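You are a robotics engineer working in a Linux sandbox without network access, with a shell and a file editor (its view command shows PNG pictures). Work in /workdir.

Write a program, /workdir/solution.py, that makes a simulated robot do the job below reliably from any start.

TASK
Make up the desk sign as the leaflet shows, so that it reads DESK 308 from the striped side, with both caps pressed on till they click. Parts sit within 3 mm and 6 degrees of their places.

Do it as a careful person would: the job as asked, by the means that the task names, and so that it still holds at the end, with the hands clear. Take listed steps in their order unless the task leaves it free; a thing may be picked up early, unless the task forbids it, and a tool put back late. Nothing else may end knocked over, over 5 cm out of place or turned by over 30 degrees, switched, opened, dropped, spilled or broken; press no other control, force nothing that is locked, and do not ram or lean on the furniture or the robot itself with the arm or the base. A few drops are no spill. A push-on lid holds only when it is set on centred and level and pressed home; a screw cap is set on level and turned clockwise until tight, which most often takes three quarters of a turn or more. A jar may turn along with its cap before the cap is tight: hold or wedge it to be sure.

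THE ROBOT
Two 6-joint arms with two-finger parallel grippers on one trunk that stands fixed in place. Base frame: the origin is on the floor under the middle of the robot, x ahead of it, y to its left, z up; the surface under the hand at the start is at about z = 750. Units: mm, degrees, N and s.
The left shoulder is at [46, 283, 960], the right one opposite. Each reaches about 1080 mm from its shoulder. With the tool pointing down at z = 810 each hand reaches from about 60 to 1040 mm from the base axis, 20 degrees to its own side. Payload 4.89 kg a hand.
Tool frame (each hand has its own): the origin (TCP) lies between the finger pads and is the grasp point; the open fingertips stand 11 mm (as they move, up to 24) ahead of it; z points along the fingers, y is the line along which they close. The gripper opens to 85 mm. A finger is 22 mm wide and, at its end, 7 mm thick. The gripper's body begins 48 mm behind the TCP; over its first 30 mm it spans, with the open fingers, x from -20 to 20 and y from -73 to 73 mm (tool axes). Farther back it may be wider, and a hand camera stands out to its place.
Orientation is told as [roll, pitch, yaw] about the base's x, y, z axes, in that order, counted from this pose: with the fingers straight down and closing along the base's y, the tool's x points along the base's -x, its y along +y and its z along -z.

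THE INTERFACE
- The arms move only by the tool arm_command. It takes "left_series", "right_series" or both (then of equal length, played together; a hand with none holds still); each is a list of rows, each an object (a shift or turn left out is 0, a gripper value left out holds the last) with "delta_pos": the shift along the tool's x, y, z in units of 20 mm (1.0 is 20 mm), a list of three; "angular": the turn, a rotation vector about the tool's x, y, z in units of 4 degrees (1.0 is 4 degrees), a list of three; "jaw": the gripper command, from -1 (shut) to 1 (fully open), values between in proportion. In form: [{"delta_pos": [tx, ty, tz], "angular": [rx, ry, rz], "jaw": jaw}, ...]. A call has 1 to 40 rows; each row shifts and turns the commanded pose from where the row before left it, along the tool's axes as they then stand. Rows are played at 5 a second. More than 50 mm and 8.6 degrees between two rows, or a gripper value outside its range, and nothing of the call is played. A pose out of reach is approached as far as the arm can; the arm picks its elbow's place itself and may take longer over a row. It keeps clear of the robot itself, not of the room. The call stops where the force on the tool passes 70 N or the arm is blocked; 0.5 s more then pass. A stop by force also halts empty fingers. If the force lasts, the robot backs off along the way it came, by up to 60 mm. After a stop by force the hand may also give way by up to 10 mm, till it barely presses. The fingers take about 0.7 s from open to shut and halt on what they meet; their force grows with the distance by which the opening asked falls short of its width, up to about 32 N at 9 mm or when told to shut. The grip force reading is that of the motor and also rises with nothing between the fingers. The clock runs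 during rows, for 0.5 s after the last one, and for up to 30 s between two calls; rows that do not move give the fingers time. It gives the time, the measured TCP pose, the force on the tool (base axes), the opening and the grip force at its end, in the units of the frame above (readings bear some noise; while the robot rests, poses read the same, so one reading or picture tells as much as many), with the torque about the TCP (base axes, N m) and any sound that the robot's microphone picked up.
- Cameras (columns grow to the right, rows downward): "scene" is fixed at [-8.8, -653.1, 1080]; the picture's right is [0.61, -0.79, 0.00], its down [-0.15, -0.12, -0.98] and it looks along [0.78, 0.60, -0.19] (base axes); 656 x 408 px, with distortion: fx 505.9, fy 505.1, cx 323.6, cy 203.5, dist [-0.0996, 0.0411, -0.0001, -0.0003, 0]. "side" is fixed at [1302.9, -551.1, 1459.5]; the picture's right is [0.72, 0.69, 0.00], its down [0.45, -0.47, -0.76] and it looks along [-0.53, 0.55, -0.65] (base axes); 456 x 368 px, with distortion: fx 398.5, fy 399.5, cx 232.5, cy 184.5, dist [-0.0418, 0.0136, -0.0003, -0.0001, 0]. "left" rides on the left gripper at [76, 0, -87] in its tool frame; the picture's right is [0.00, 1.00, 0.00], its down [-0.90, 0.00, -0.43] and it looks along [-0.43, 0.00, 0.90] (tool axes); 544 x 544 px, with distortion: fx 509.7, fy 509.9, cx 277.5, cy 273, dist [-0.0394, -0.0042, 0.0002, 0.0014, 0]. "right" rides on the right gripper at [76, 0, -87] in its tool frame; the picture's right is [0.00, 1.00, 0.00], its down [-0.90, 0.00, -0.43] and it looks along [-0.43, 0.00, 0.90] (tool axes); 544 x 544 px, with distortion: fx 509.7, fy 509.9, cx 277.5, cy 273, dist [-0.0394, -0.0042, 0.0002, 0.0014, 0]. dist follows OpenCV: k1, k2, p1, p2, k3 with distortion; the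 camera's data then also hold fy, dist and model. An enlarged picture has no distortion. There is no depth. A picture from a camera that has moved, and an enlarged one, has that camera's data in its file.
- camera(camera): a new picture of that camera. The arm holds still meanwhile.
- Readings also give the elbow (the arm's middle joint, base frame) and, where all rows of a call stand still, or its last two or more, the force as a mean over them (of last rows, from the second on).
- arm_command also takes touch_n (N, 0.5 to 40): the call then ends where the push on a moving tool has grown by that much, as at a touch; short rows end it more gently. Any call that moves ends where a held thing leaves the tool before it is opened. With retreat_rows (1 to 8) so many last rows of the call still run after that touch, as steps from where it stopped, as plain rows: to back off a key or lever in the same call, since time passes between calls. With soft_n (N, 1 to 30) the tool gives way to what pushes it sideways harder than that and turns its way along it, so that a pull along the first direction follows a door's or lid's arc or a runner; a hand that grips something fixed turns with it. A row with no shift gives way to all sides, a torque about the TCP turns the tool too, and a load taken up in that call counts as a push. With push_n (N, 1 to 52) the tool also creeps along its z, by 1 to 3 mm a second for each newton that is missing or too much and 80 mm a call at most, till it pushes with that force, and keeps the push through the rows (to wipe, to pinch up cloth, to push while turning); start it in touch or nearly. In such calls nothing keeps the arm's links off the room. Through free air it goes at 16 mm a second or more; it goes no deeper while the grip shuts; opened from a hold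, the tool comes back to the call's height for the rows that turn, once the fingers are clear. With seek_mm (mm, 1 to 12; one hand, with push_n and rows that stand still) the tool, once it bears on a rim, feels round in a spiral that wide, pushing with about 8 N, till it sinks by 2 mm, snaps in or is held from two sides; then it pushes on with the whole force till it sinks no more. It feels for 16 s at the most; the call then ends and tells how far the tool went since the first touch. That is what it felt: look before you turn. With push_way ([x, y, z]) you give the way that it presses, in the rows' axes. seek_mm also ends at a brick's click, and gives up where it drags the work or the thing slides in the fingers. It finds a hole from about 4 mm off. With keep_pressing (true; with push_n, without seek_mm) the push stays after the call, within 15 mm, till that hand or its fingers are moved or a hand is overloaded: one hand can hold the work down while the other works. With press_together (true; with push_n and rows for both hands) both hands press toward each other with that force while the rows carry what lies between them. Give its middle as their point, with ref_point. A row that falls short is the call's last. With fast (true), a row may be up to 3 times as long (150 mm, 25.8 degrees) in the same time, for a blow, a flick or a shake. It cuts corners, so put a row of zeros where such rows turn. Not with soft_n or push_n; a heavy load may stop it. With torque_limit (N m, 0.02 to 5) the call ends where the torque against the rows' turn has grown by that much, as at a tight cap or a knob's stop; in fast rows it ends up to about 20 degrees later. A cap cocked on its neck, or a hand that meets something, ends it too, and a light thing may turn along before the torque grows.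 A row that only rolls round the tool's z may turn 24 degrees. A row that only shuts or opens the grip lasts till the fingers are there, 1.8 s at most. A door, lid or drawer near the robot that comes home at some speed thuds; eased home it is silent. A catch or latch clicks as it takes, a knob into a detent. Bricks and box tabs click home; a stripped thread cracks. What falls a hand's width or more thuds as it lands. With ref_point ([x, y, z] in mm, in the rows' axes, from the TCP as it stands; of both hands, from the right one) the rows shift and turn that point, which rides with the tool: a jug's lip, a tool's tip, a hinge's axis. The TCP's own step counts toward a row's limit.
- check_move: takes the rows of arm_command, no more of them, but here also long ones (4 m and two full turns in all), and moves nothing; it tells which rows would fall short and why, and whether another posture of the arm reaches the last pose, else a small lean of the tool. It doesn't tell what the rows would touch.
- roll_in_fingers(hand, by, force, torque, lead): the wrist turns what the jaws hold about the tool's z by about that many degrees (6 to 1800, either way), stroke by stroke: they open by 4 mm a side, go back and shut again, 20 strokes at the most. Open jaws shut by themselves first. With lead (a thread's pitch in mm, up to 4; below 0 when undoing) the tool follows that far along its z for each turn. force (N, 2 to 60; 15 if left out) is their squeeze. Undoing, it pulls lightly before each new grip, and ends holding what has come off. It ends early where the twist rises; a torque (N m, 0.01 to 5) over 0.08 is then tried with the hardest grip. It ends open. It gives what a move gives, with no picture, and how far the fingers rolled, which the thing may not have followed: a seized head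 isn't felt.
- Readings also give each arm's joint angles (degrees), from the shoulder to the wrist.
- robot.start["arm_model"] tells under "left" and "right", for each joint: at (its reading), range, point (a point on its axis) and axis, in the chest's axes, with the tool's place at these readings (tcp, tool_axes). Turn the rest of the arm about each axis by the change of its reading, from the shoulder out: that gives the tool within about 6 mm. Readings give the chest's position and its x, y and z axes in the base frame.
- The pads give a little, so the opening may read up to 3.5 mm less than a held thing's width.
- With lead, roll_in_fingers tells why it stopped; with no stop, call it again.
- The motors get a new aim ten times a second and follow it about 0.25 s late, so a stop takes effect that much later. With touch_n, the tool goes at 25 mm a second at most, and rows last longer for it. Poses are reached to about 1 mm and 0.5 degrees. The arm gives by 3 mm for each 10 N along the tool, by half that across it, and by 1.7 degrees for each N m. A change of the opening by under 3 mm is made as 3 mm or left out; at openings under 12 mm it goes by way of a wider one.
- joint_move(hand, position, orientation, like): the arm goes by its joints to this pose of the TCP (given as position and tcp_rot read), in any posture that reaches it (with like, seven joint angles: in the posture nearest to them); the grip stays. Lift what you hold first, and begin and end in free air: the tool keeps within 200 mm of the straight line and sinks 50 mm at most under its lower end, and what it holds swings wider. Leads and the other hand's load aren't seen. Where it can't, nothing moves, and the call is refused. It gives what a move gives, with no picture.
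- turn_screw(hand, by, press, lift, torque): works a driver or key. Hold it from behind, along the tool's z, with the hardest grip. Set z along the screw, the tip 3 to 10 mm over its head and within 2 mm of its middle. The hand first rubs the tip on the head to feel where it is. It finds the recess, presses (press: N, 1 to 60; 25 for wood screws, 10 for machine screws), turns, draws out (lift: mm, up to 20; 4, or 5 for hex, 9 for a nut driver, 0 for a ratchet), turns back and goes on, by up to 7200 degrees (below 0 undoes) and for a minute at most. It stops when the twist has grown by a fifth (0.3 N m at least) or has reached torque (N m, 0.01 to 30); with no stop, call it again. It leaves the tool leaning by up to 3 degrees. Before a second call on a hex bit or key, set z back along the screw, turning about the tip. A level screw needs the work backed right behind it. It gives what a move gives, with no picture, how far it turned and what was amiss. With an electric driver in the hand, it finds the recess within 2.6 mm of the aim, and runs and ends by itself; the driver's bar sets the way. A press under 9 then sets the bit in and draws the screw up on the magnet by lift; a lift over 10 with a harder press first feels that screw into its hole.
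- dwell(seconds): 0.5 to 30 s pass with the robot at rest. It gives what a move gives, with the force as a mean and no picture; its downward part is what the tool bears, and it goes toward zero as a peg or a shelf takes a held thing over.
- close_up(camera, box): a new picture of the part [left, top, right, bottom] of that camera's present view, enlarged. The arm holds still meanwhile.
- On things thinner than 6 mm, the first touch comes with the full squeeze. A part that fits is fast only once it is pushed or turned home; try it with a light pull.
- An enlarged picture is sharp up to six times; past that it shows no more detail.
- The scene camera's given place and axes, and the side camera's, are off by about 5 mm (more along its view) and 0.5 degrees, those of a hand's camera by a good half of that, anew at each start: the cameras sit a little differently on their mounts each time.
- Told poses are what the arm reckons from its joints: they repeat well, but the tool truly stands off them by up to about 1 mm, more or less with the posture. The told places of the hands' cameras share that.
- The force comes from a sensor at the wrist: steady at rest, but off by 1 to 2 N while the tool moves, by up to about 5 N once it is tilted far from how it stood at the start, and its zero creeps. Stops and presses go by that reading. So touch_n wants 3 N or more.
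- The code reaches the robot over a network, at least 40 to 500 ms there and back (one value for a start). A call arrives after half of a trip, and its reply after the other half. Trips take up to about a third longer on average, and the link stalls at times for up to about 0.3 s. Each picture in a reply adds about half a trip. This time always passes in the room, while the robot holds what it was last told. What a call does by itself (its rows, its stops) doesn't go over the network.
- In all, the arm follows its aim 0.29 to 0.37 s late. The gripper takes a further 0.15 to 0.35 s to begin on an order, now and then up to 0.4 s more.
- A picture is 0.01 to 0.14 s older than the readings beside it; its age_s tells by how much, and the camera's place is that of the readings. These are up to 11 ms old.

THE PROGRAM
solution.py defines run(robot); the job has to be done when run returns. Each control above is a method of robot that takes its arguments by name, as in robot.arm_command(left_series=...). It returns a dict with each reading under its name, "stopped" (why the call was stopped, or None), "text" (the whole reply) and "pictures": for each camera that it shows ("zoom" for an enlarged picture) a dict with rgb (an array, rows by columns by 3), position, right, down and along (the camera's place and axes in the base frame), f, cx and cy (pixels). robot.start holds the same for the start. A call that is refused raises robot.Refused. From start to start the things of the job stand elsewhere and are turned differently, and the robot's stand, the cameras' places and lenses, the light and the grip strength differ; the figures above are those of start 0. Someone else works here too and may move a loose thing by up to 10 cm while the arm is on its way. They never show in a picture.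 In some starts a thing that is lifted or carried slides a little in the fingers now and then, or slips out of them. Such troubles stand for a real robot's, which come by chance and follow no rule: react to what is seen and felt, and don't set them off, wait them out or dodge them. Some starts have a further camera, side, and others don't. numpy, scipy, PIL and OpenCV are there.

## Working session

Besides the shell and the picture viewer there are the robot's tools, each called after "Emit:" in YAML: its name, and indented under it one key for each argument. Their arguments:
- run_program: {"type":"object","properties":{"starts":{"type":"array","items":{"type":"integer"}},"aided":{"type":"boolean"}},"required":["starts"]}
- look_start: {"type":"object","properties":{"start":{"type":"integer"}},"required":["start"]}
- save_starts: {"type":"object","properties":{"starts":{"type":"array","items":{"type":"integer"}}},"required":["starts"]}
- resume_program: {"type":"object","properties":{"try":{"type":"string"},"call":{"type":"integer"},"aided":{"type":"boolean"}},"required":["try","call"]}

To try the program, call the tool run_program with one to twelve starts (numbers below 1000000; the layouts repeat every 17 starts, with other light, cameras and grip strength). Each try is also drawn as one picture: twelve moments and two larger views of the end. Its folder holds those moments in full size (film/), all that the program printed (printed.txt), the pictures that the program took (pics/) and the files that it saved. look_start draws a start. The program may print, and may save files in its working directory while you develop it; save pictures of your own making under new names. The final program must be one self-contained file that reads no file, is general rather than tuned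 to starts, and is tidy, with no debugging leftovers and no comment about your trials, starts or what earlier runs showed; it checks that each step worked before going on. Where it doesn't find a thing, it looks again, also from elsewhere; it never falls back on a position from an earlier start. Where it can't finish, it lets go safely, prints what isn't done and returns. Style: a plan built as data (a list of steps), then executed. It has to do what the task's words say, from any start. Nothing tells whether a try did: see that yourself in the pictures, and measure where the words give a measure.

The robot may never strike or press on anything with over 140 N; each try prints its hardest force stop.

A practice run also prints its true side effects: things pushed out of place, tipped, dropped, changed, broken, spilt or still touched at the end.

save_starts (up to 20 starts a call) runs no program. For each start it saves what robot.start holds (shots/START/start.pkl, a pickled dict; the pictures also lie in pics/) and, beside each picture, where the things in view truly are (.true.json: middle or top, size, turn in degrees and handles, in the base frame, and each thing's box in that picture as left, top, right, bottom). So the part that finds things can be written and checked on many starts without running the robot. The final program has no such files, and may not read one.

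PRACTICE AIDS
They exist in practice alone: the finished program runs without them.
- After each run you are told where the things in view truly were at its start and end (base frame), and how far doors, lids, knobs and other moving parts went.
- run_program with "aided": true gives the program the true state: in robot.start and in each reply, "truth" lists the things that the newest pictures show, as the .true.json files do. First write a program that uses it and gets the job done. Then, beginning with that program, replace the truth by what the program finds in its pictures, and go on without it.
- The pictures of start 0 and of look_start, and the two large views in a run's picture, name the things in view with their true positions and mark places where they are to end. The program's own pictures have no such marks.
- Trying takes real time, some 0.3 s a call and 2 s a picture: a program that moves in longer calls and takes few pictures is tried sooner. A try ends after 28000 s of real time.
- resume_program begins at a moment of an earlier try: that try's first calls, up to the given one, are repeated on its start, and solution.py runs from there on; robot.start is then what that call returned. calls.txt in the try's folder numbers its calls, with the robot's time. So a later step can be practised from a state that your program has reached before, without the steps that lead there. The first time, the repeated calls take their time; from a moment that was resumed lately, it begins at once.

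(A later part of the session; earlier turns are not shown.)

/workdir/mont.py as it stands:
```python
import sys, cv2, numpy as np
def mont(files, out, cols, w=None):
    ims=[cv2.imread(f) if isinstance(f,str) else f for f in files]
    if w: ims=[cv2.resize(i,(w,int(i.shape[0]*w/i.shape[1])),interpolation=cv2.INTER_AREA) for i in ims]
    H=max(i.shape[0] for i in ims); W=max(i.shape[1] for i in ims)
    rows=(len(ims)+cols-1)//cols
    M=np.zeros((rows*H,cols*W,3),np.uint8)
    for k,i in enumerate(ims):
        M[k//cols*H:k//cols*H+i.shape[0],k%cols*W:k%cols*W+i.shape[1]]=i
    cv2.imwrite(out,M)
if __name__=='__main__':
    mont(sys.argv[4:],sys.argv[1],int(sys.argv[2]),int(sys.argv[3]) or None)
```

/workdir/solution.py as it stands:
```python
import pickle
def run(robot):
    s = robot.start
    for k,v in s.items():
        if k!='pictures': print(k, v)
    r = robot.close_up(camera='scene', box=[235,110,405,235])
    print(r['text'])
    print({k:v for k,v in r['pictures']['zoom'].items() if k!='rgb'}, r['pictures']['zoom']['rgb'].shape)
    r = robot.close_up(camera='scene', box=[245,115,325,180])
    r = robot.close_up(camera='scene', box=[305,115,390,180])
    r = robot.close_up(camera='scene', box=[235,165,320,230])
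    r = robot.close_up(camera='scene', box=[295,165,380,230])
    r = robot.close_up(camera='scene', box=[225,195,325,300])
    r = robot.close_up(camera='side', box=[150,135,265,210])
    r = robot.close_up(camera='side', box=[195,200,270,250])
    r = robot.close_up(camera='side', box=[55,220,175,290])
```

View /workdir/pics/m1.png

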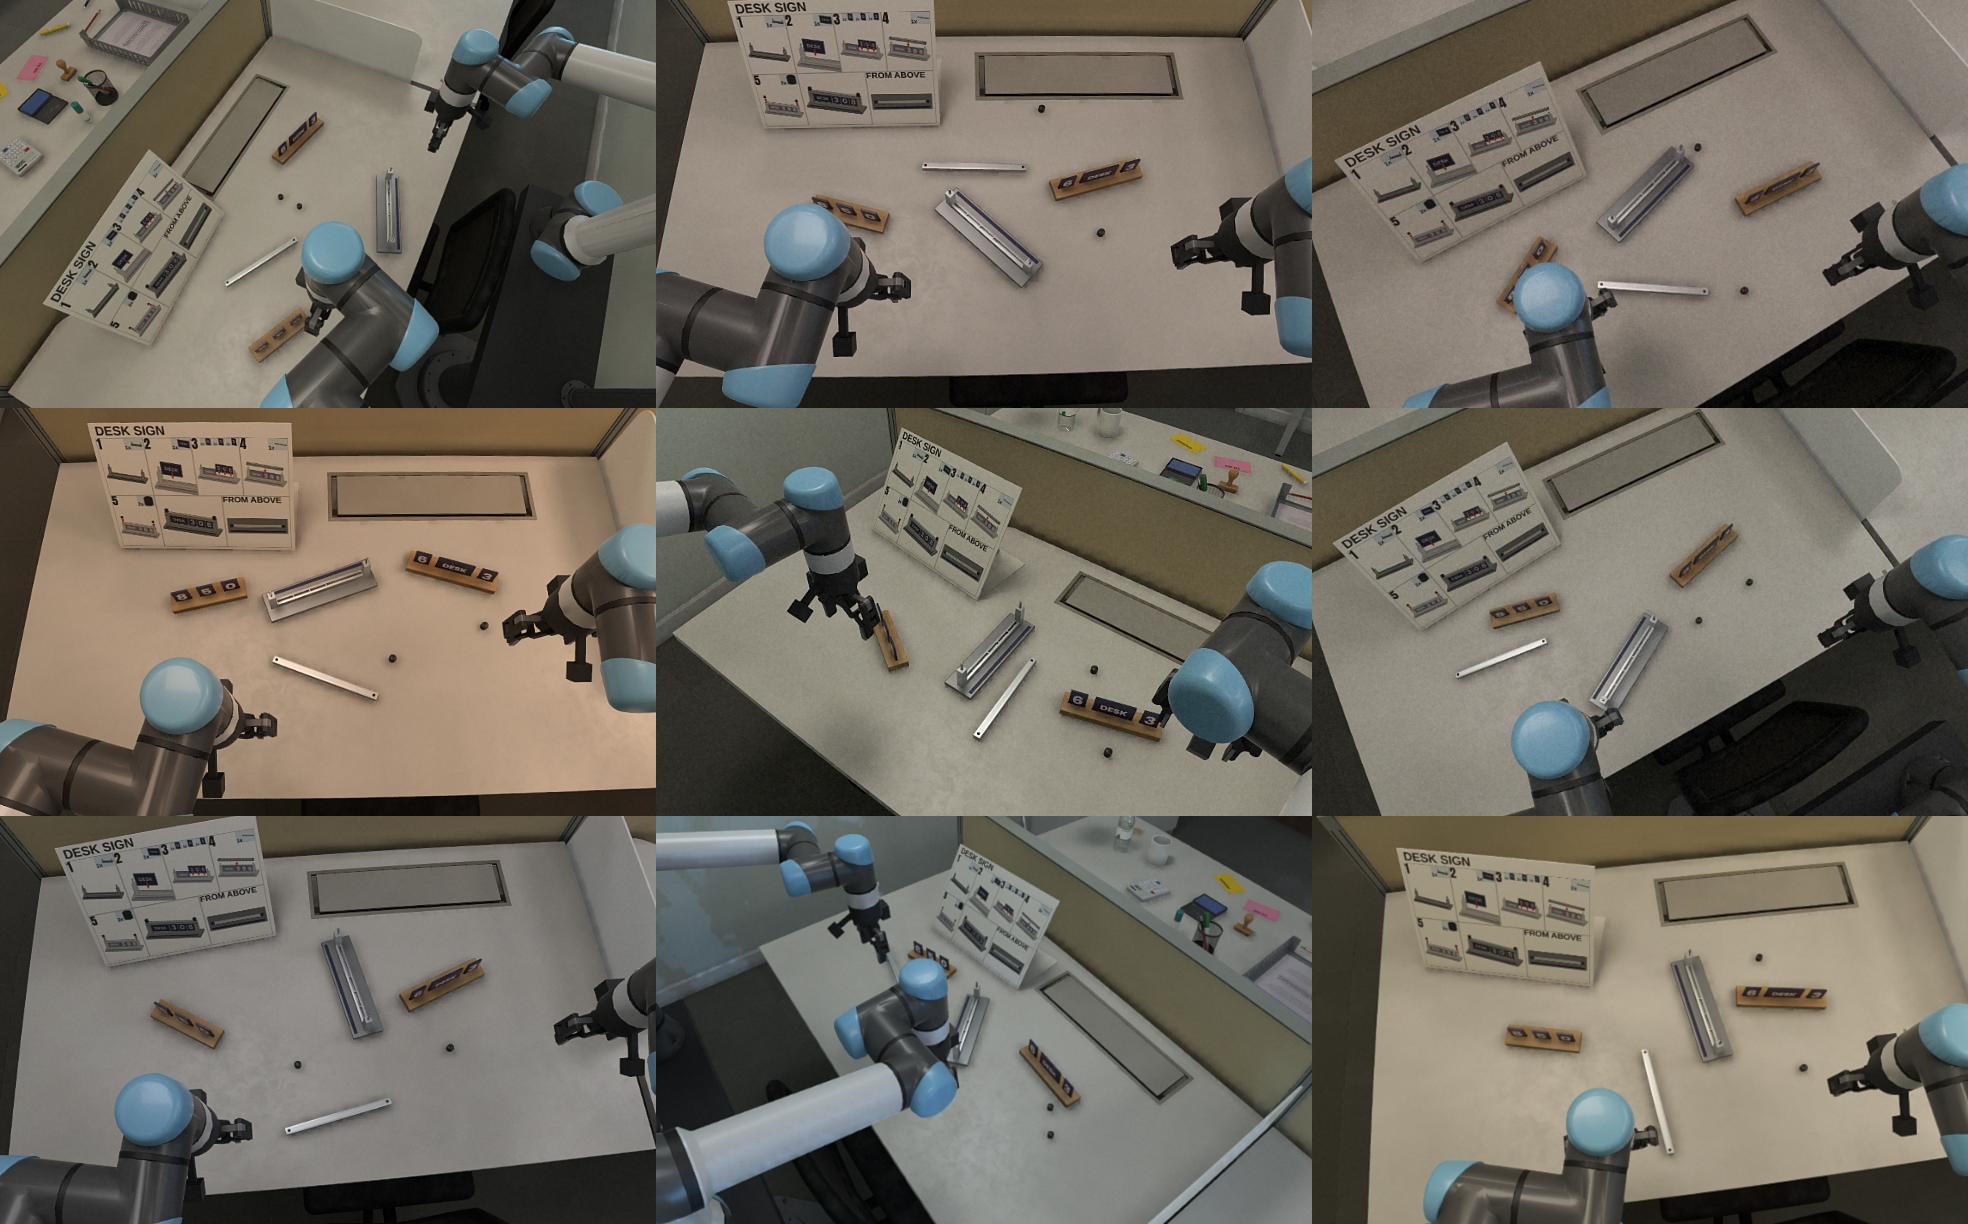

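View /workdir/pics/m2.png

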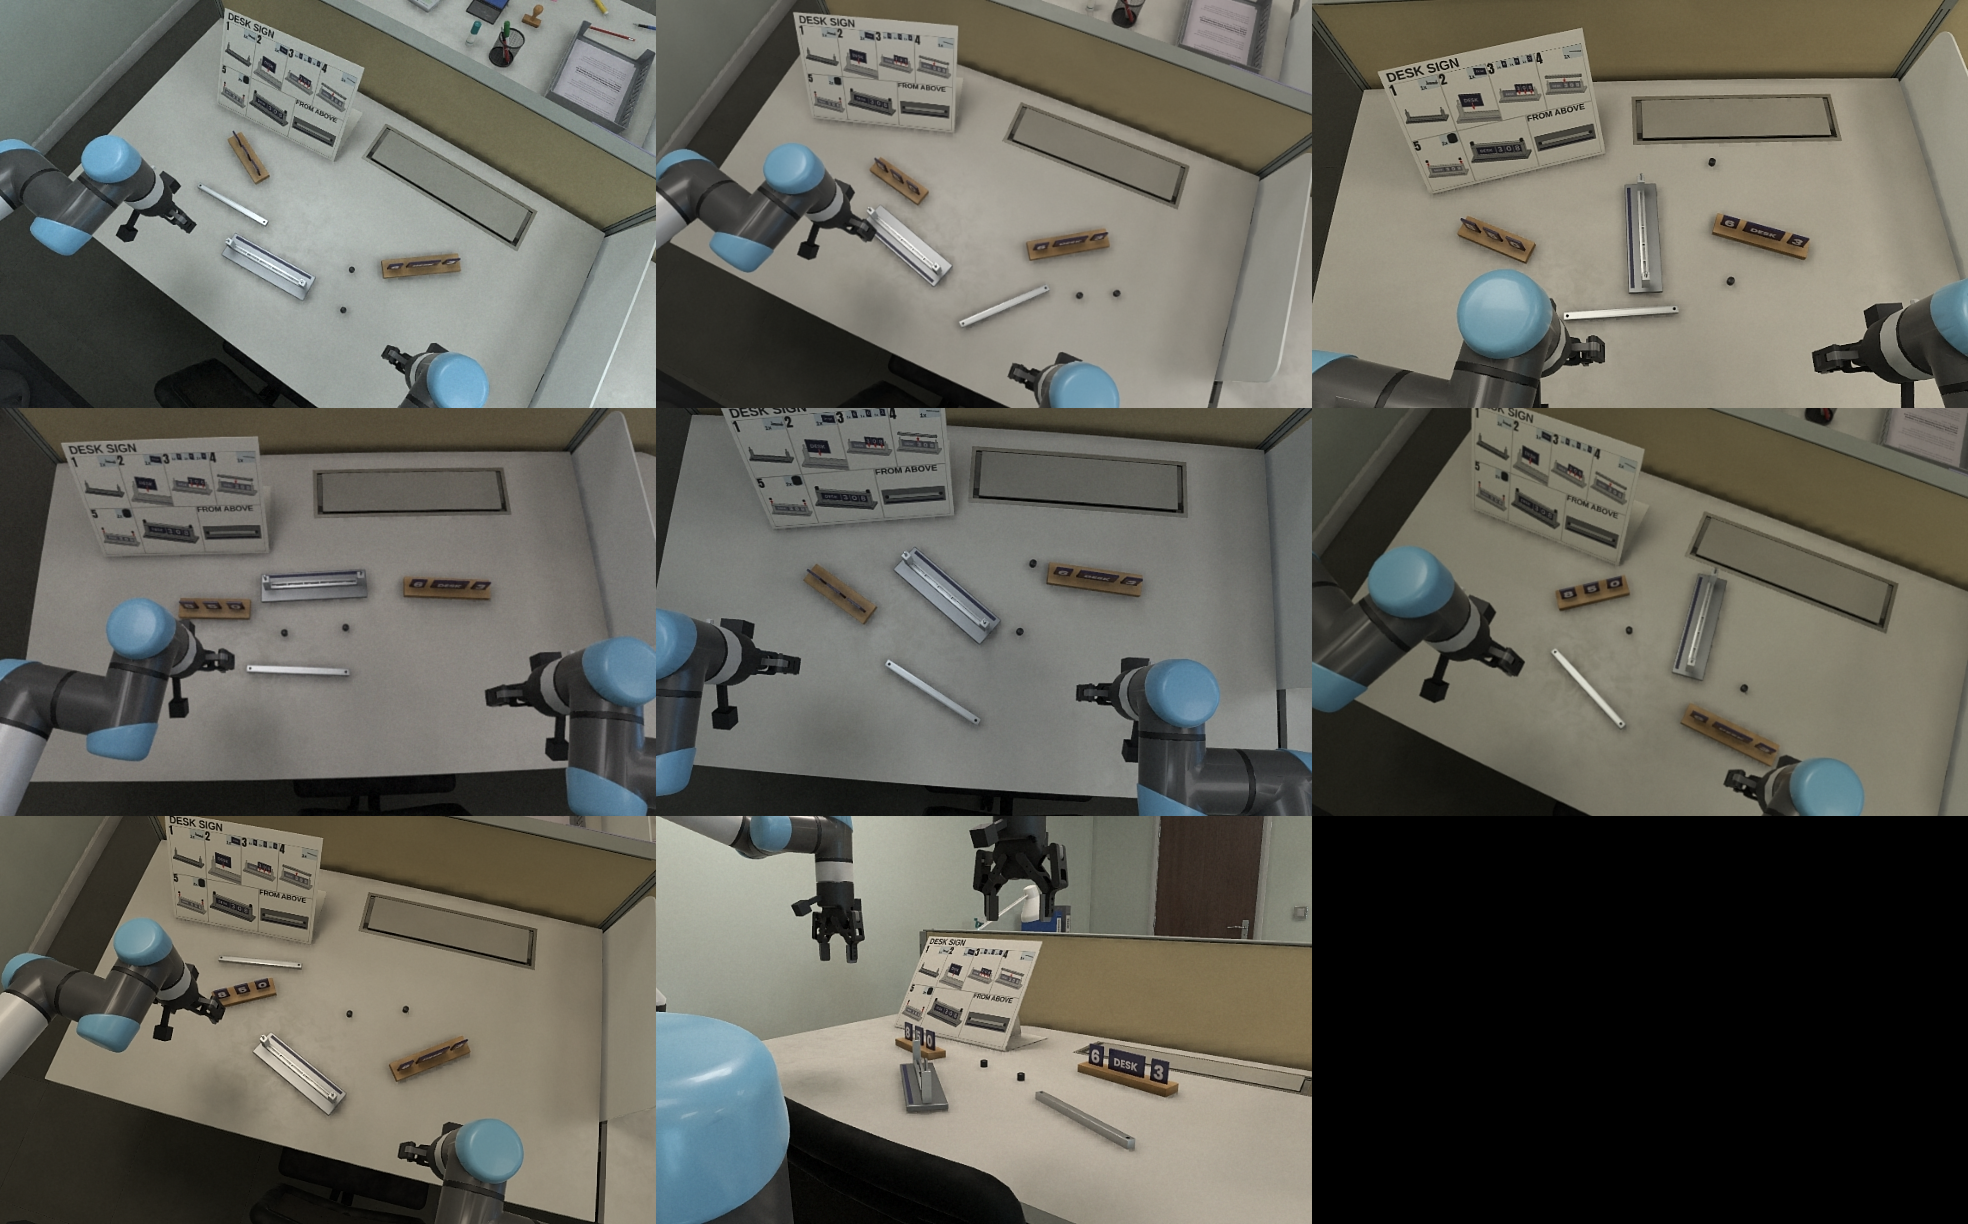

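```bash
mkdir -p /workdir/dev; cd /workdir; cat > dev/base0.py <<'EOF'
import numpy as np, cv2, pickle, time
from scipy.spatial.transform import Rotation as Rot
R0 = np.diag([-1., 1., -1.])
def rpy(r, p, y):
    return Rot.from_euler('xyz', [r, p, y], degrees=True).as_matrix() @ R0
class Arm:
    last = None
    def __init__(s, robot, side):
        s.robot, s.side = robot, side
        if Arm.last is None: Arm.last = robot.start
    def get(s, k): return Arm.last[s.side + '_' + k]
    @property
    def p(s): return np.array(s.get('position'), float)
    @property
    def R(s): return rpy(*s.get('tcp_rot'))
    def rows(s, p, R, step=40., turn=8., p0=None, Ra=None):
        p0 = s.p if p0 is None else p0; Ra = s.R if Ra is None else Ra
        rv = Rot.from_matrix(Ra.T @ R).as_rotvec(degrees=True)
        n = max(1, int(np.ceil(max(np.linalg.norm(p - p0) / step, np.linalg.norm(rv) / turn))))
        out = []
        for i in range(n):
            Ri = Ra @ Rot.from_rotvec(rv * i / n, degrees=True).as_matrix()
            out.append({'delta_pos': (Ri.T @ (p - p0) / n / 20).tolist(), 'angular': (rv / n / 4).tolist()})
        return out
    def play(s, rows, **kw):
        t=time.time()
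        r = s.robot.arm_command(**{s.side + '_series': rows}, **kw)
        Arm.last = {**Arm.last, **r}
        print(s.side, 'clock', r['clock'], s.p, s.get('tcp_rot'), 'F', s.get('wrist_force'), 'T', s.get('wrist_torque'), 'w', s.get('gripper_width'), s.get('grip_force'), r['stopped'], list(r.get('pictures', {})), round(time.time()-t,1))
        return r
    def go(s, p, yaw=0, pitch=0, roll=0, step=40, R=None, **kw):
        R = rpy(roll, pitch, yaw) if R is None else R
        print('->', np.round(p,2), yaw, pitch)
        return s.play(s.rows(np.array(p, float), R, step), **kw)
    def jaw(s, w):
        return s.play([{'jaw': w / 42.5 - 1}])
    def zoom(s, box=(0, 0, 544, 544)):
        return s.robot.close_up(camera=s.side, box=list(box))['pictures']['zoom']
    def cam(s):
        return s.robot.camera(camera=s.side)['pictures'][s.side]
    def view(s, target, dist, yaw, tilt):
        """camera looks at target from dist, tilt degrees off vertical"""
        R = rpy(0, 25.5 - tilt, yaw)
        along = R @ np.array([-0.4307, 0, 0.9025])
        c = np.array(target) - along * dist
        return s.go(c - R @ np.array([76, 0, -87.]), R=R)
EOF
cat dev/base0.py > solution.py; cat >> solution.py <<'EOF'
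def run(robot):
    L, Rr = Arm(robot,'left'), Arm(robot,'right')
    r = L.go([600,400,1050])
    print(r['text']); print(r.keys())
    S = np.array([661,10,775.]); a=np.radians(-131); u=np.array([np.cos(a),np.sin(a),0])
    Rr.view(S, 330, -41, 0); Rr.zoom(); Rr.cam()
    Rr.zoom((40,150,300,410)); Rr.zoom((260,150,520,410))
    Rr.view(S+u*70, 230, -41, 0); Rr.zoom((152,148,402,398))
    Rr.view(S, 230, -41, 0); Rr.zoom((152,148,402,398))
    Rr.view(S-u*70, 230, -41, 0); Rr.zoom((152,148,402,398))
    Rr.view(S, 300, -41, 25.5); Rr.zoom()
    Rr.view(S, 300, -41, 60); Rr.zoom(); Rr.zoom((30,120,290,380)); Rr.zoom((265,120,525,380))
    Rr.view(S, 300, 49, 25.5); Rr.zoom()
    Rr.view(S, 300, 139, 25.5); Rr.zoom()
    Rr.view([705,-308,757], 300, -24, 25.5); Rr.zoom(); Rr.zoom((40,210,160,330))
    Rr.view([705-48,-308-108,757], 230, 66, 55); Rr.zoom((190,190,370,370))
    Rr.view([820,-116,757], 230, 0, 50); Rr.zoom((232,228,322,318))
    Rr.view([944,-288,785], 260, -11, 50); Rr.zoom()
    Rr.go([600,-300,1000]); 
    for w in (60,40,20,10,0):
        Rr.jaw(w); Rr.zoom()
    r=robot.check_move(right_series=Rr.rows(np.array([1150,-205,760.]), rpy(0,0,0)))
    print(r)
EOF
```

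```text
(no output)
```

Emit:
run_program:
  starts: [0]
  aided: true

```text
start 0: the program ran to its end; ended at 48 s after 43 calls; force stops 0; side effects: none; picture: runs/003_start0/film.png
truly, at the start (base frame, mm): sign stand middle [661.0, 10.0, 795.0], turned -131.0 degrees; word tile middle [944.0, -288.0, 784.0], turned -101.0 degrees; number three tile middle [929.0, -361.0, 784.0], turned -101.0 degrees; number zero tile middle [834.0, 150.0, 784.0], turned -106.0 degrees; number eight tile middle [865.0, 256.0, 784.0], turned -106.0 degrees; top rail middle [705.0, -308.0, 757.0], turned 66.0 degrees; post cap middle [847.0, 0.0, 758.0], turned -76.0 degrees; post cap middle [820.0, -116.0, 758.0], turned -11.0 degrees; number five tile middle [850.0, 203.0, 784.0], turned -106.0 degrees; slotted block middle [850.0, 203.0, 759.0], turned -106.0 degrees
truly, at the end (base frame, mm): sign stand middle [661.0, 10.0, 795.0], turned -131.0 degrees; word tile middle [944.0, -288.0, 784.0], turned -101.0 degrees; number three tile middle [929.0, -361.0, 784.0], turned -101.0 degrees; number zero tile middle [834.0, 150.0, 784.0], turned -106.0 degrees; number eight tile middle [865.0, 256.0, 784.0], turned -106.0 degrees; top rail middle [705.0, -308.0, 757.0], turned 66.0 degrees; post cap middle [847.0, 0.0, 758.0], turned -76.0 degrees; post cap middle [820.0, -116.0, 758.0], turned -11.0 degrees; number five tile middle [850.0, 203.0, 784.0], turned -106.0 degrees; slotted block middle [944.0, -288.0, 759.0], turned -101.0 degrees; number six tile middle [959.0, -214.0, 784.0], turned -101.0 degrees; slotted block middle [850.0, 203.0, 759.0], turned -106.0 degrees
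-298.4 1000.4] [-0.2, -0.2, 0.0] F [0.1, 0.3, 0.0] T [-0.05, 0.02, 0.0] w 20.4 0.1 None [] 0.8
right clock 45.5 [ 599.6 -298.4 1000.4] [-0.2, -0.2, 0.0] F [0.2, 0.6, -0.1] T [-0.08, 0.03, 0.0] w 10.4 0.3 None [] 0.7
right clock 47.0 [ 599.6 -298.4 1000.4] [-0.2, -0.2, 0.0] F [0.1, 0.4, 0.0] T [-0.06, 0.02, 0.0] w 0.0 23.3 None [] 0.7
{'stopped': None, 'text': 'right hand would fall short: row 11, 12, 13, 14, 15, 16 (row 11: joint 3 at its end (1 is at the shoulder); short by 20.0 mm and 0.0 degrees; no clear posture reaches the last pose from here)', 'right hand would fall short': 'row 11, 12, 13, 14, 15, 16 (row 11: joint 3 at its end (1 is at the shoulder); short by 20.0 mm and 0.0 degrees; no clear posture reaches the last pose from here)', 'truth': [{'name': 'sign stand', 'centre': [661.0, 10.0, 795.0], 'size': [256.0, 72.0, 90.0], 'yaw': -131.0, 'tilt': 0, 'foot_top_z': [750.0, 840.0]}, {'name': 'word tile', 'centre': [944.0, -288.0, 784.0], 'size': [84.0, 5.0, 56.0], 'yaw': -101.0, 'tilt': 0, 'foot_top_z': [756.0, 812.0]}, {'name': 'number three tile', 'centre': [929.0, -361.0, 784.0], 'size': [36.0, 5.0, 56.0], 'yaw': -101.0, 'tilt': 0, 'foot_top_z': [756.0, 812.0]}, {'name': 'number zero tile', 'centre': [834.0, 150.0, 784.0], 'size': [36.0, 5.0, 56.0], 'yaw': -106.0, 'tilt': 0, 'foot_top_z': [756.0, 812.0]}, {'name': 'number eight tile', 'centre': [865.0, 256.0, 784.0], 'size': [36.0, 5.0, 56.0], 'yaw': -106.0, 'tilt': 0, 'foot_top_z': [756.0, 812.0]}, {'name': 'top rail', 'centre': [705.0, -308.0, 757.0], 'size': [236.0, 16.0, 14.0], 'yaw': 66.0, 'tilt': 0, 'foot_top_z': [750.0, 764.0]}, {'name': 'post cap', 'centre': [847.0, 0.0, 758.0], 'size': [16.0, 16.0, 16.0], 'yaw': -76.0, 'tilt': 0, 'foot_top_z': [750.0, 765.0]}, {'name': 'post cap', 'centre': [820.0, -116.0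, 758.0], 'size': [16.0, 16.0, 16.0], 'yaw': -11.0, 'tilt': 0, 'foot_top_z': [750.0, 765.0]}, {'name': 'number five tile', 'centre': [850.0, 203.0, 784.0], 'size': [36.0, 5.0, 56.0], 'yaw': -106.0, 'tilt': 0, 'foot_top_z': [756.0, 812.0]}, {'name': 'slotted block', 'centre': [944.0, -288.0, 759.0], 'size': [210.0, 48.0, 18.0], 'yaw': -101.0, 'tilt': 0, 'foot_top_z': [750.0, 768.0]}, {'name': 'number six tile', 'centre': [959.0, -214.0, 784.0], 'size': [36.0, 5.0, 56.0], 'yaw': -101.0, 'tilt': 0, 'foot_top_z': [756.0, 812.0]}, {'name': 'slotted block', 'centre': [850.0, 203.0, 759.0], 'size': [170.0, 48.0, 18.0], 'yaw': -106.0, 'tilt': 0, 'foot_top_z': [750.0, 768.0]}], 'pictures': {}}
```

```bash
cd /workdir; head -n -1 runs/003_start0/printed.txt | cut -c1-400; ls runs/003_start0/pics | grep png | tr '\n' ' '
```

```text
-> [ 600  400 1050] 0 0
left clock 1.8 [ 599.6  399.8 1049.8] [-0.2, -0.1, 0.0] F [0.6, -0.4, -0.3] T [0.04, 0.06, 0.0] w 85.2 0.0 None [] 0.9
clock: 1.8
left_position: [599.6, 399.8, 1049.8]
left_tcp_rot: [-0.2, -0.1, 0.0]
left_wrist_force: [0.6, -0.4, -0.3]
left_wrist_torque: [0.04, 0.06, 0.0]
left_gripper_width: 85.2
left_grip_force: 0.0
left_joint angles: [-12.3, 5.6, 0.0, 97.8, 103.5, 89.8, -12.3]
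left_elbow: [102.1, 422.0, 1383.0]
right_position: [612.5, -239.8, 1082.1]
right_tcp_rot: [0.0, 0.0, 0.0]
right_wrist_force: [0.0, 0.1, 0.0]
right_wrist_torque: [-0.02, 0.01, 0.0]
right_gripper_width: 85.2
right_grip_force: 0.1
right_joint angles: [4.7, 10.5, 0.0, 87.5, 97.9, 90.0, 4.7]
right_elbow: [136.1, -407.1, 1377.9]
left joints allow a turn about the tool's z of: [160.0, -180.0]
chest position: [-0.1, -0.1, 960.2]
chest axes: [[1.0, 0.0001, 0.0], [-0.0001, 1.0, 0.0], [0.0, 0.0, 1.0]]
dict_keys(['stopped', 'text', 'clock', 'left_position', 'left_tcp_rot', 'left_wrist_force', 'left_wrist_torque', 'left_gripper_width', 'left_grip_force', 'left_joint angles', 'left_elbow', 'right_position', 'right_tcp_rot', 'right_wrist_force', 'right_wrist_torque', 'right_gripper_width', 'right_grip_force', 'right_joint angles', 'right_elbow', "left joints allow a turn about the tool's z of", 'ch
-> [684.45 -10.39 993.76] 0 0
right clock 4.2 [684.8 -10.2 993.9] [-0.2, 25.7, -41.2] F [-1.2, 1.1, -1.0] T [-0.09, -0.08, 0.03] w 85.2 0.1 None [] 1.2
-> [638.54 -63.23 893.76] 0 0
right clock 7.0 [639.  -64.1 893.3] [0.3, 25.3, -40.9] F [-0.9, 1.5, -0.3] T [-0.18, -0.09, 0.07] w 85.2 0.1 None [] 0.8
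-> [684.47 -10.4  893.76] 0 0
right clock 8.6 [683.8  -9.  893.8] [-0.5, 25.3, -41.1] F [-1.1, 1.0, -1.2] T [-0.07, -0.08, 0.03] w 85.2 0.2 None [] 0.6
-> [730.39  42.43 893.76] 0 0
right clock 10.1 [729.9  42.2 894. ] [0.3, 25.7, -40.8] F [-1.6, 0.9, -1.1] T [-0.07, -0.15, 0.01] w 85.2 0.1 None [] 0.7
-> [620.84  44.91 958.75] 0 0
right clock 12.0 [622.   44.5 959.1] [0.2, 0.1, -41.1] F [0.0, 0.4, -0.5] T [-0.06, 0.02, -0.01] w 85.2 0.1 None [] 0.8
-> [549.36 107.05 896.29] 0 0
right clock 14.1 [548.6 106.7 896.2] [-0.1, -34.6, -40.7] F [1.3, -0.2, 0.7] T [0.07, 0.19, -0.1] w 85.2 0.1 None [] 0.9
-> [626.09 -30.16 958.75] 0 0
right clock 18.3 [626.  -30.4 958.2] [0.1, 0.1, 49.0] F [-0.5, 0.7, -0.1] T [-0.12, -0.07, 0.0] w 85.2 0.2 None [] 1.6
-> [701.16 -24.91 958.75] 0 0
right clock 21.9 [701.5 -25.2 958.6] [0.2, -0.1, 138.8] F [-0.7, 0.3, 0.1] T [-0.07, -0.1, 0.0] w 85.2 0.1 None [] 1.5
-> [ 656.39 -286.36  940.75] 0 0
right clock 27.2 [ 656.5 -286.5  940.9] [0.5, -0.1, -24.0] F [-0.2, 0.9, 0.0] T [-0.13, 0.0, 0.01] w 85.2 0.2 None [] 2.5
-> [ 624.69 -488.58  850.59] 0 0
right clock 31.1 [ 625.  -488.8  851.8] [-0.1, -29.4, 65.9] F [-1.8, 3.4, -1.0] T [-0.35, -0.27, -0.19] w 85.2 0.0 None [] 1.7
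-> [ 749.01 -116.    857.16] 0 0
right clock 34.2 [ 747.1 -115.3  855.5] [-0.2, -24.2, 0.1] F [-0.5, 0.7, 0.0] T [-0.1, -0.12, -0.06] w 85.2 0.1 None [] 1.4
-> [ 851.75 -270.07  904.43] 0 0
right clock 36.4 [ 853.  -271.1  904.9] [0.2, -24.7, -10.8] F [-0.6, 0.6, -0.4] T [-0.11, -0.14, -0.06] w 85.2 0.1 None [] 1.0
-> [ 600 -300 1000] 0 0
right clock 38.9 [ 599.3 -298.4 1000.2] [-0.1, -0.4, 0.0] F [0.0, 0.3, -0.2] T [-0.04, 0.01, 0.01] w 85.2 0.0 None [] 1.1
right clock 40.3 [ 599.6 -298.4 1000.3] [-0.2, -0.2, 0.0] F [0.1, 0.1, 0.1] T [-0.02, 0.02, 0.0] w 60.4 0.0 None [] 0.7
right clock 42.0 [ 599.6 -298.4 1000.4] [-0.2, -0.2, 0.0] F [0.1, 0.5, 0.0] T [-0.08, 0.02, 0.0] w 40.4 0.1 None [] 0.7
right clock 44.0 [ 599.6 -298.4 1000.4] [-0.2, -0.2, 0.0] F [0.1, 0.3, 0.0] T [-0.05, 0.02, 0.0] w 20.4 0.1 None [] 0.8
right clock 45.5 [ 599.6 -298.4 1000.4] [-0.2, -0.2, 0.0] F [0.2, 0.6, -0.1] T [-0.08, 0.03, 0.0] w 10.4 0.3 None [] 0.7
right clock 47.0 [ 599.6 -298.4 1000.4] [-0.2, -0.2, 0.0] F [0.1, 0.4, 0.0] T [-0.06, 0.02, 0.0] w 0.0 23.3 None [] 0.7
000_left.png 000_right.png 000_scene.png 000_side.png 003_zoom.png 004_right.png 005_zoom.png 007_zoom.png 009_zoom.png 011_zoom.png 014_zoom.png 016_zoom.png 018_zoom.png 019_zoom.png 020_zoom.png 023_zoom.png 025_zoom.png 028_zoom.png 029_zoom.png 031_zoom.png 034_zoom.png 036_zoom.png 040_zoom.png 042_zoom.png 044_zoom.png 047_zoom.png 049_zoom.png 
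```

```bash
cd /workdir; P=runs/003_start0/pics; python3 mont.py pics/m1.png 3 0 $(for i in 003 009 011 014 016 018; do echo $P/${i}_zoom.png; done); python3 mont.py pics/m2.png 3 0 $(for i in 019 023 028 031 034 036 040 044 049; do echo $P/${i}_zoom.png; done); cat $P/003_zoom.json $P/009_zoom.json
```

```text
{"position": [661.8, 10.8, 1104.6], "right": [0.6571, 0.7538, -0.0026], "down": [0.7538, -0.6571, -0.0041], "along": [-0.0048, 0.0008, -1.0], "f": 495.9, "cx": 278.5, "cy": 273.0, "age_s": 0.025}{"position": [614.5, -43.0, 1003.8], "right": [0.6561, 0.7547, 0.0043], "down": [0.7547, -0.6561, 0.0035], "along": [0.0054, 0.0009, -1.0], "f": 1103.4, "cx": 273.3, "cy": 271.9, "age_s": 0.022}
```

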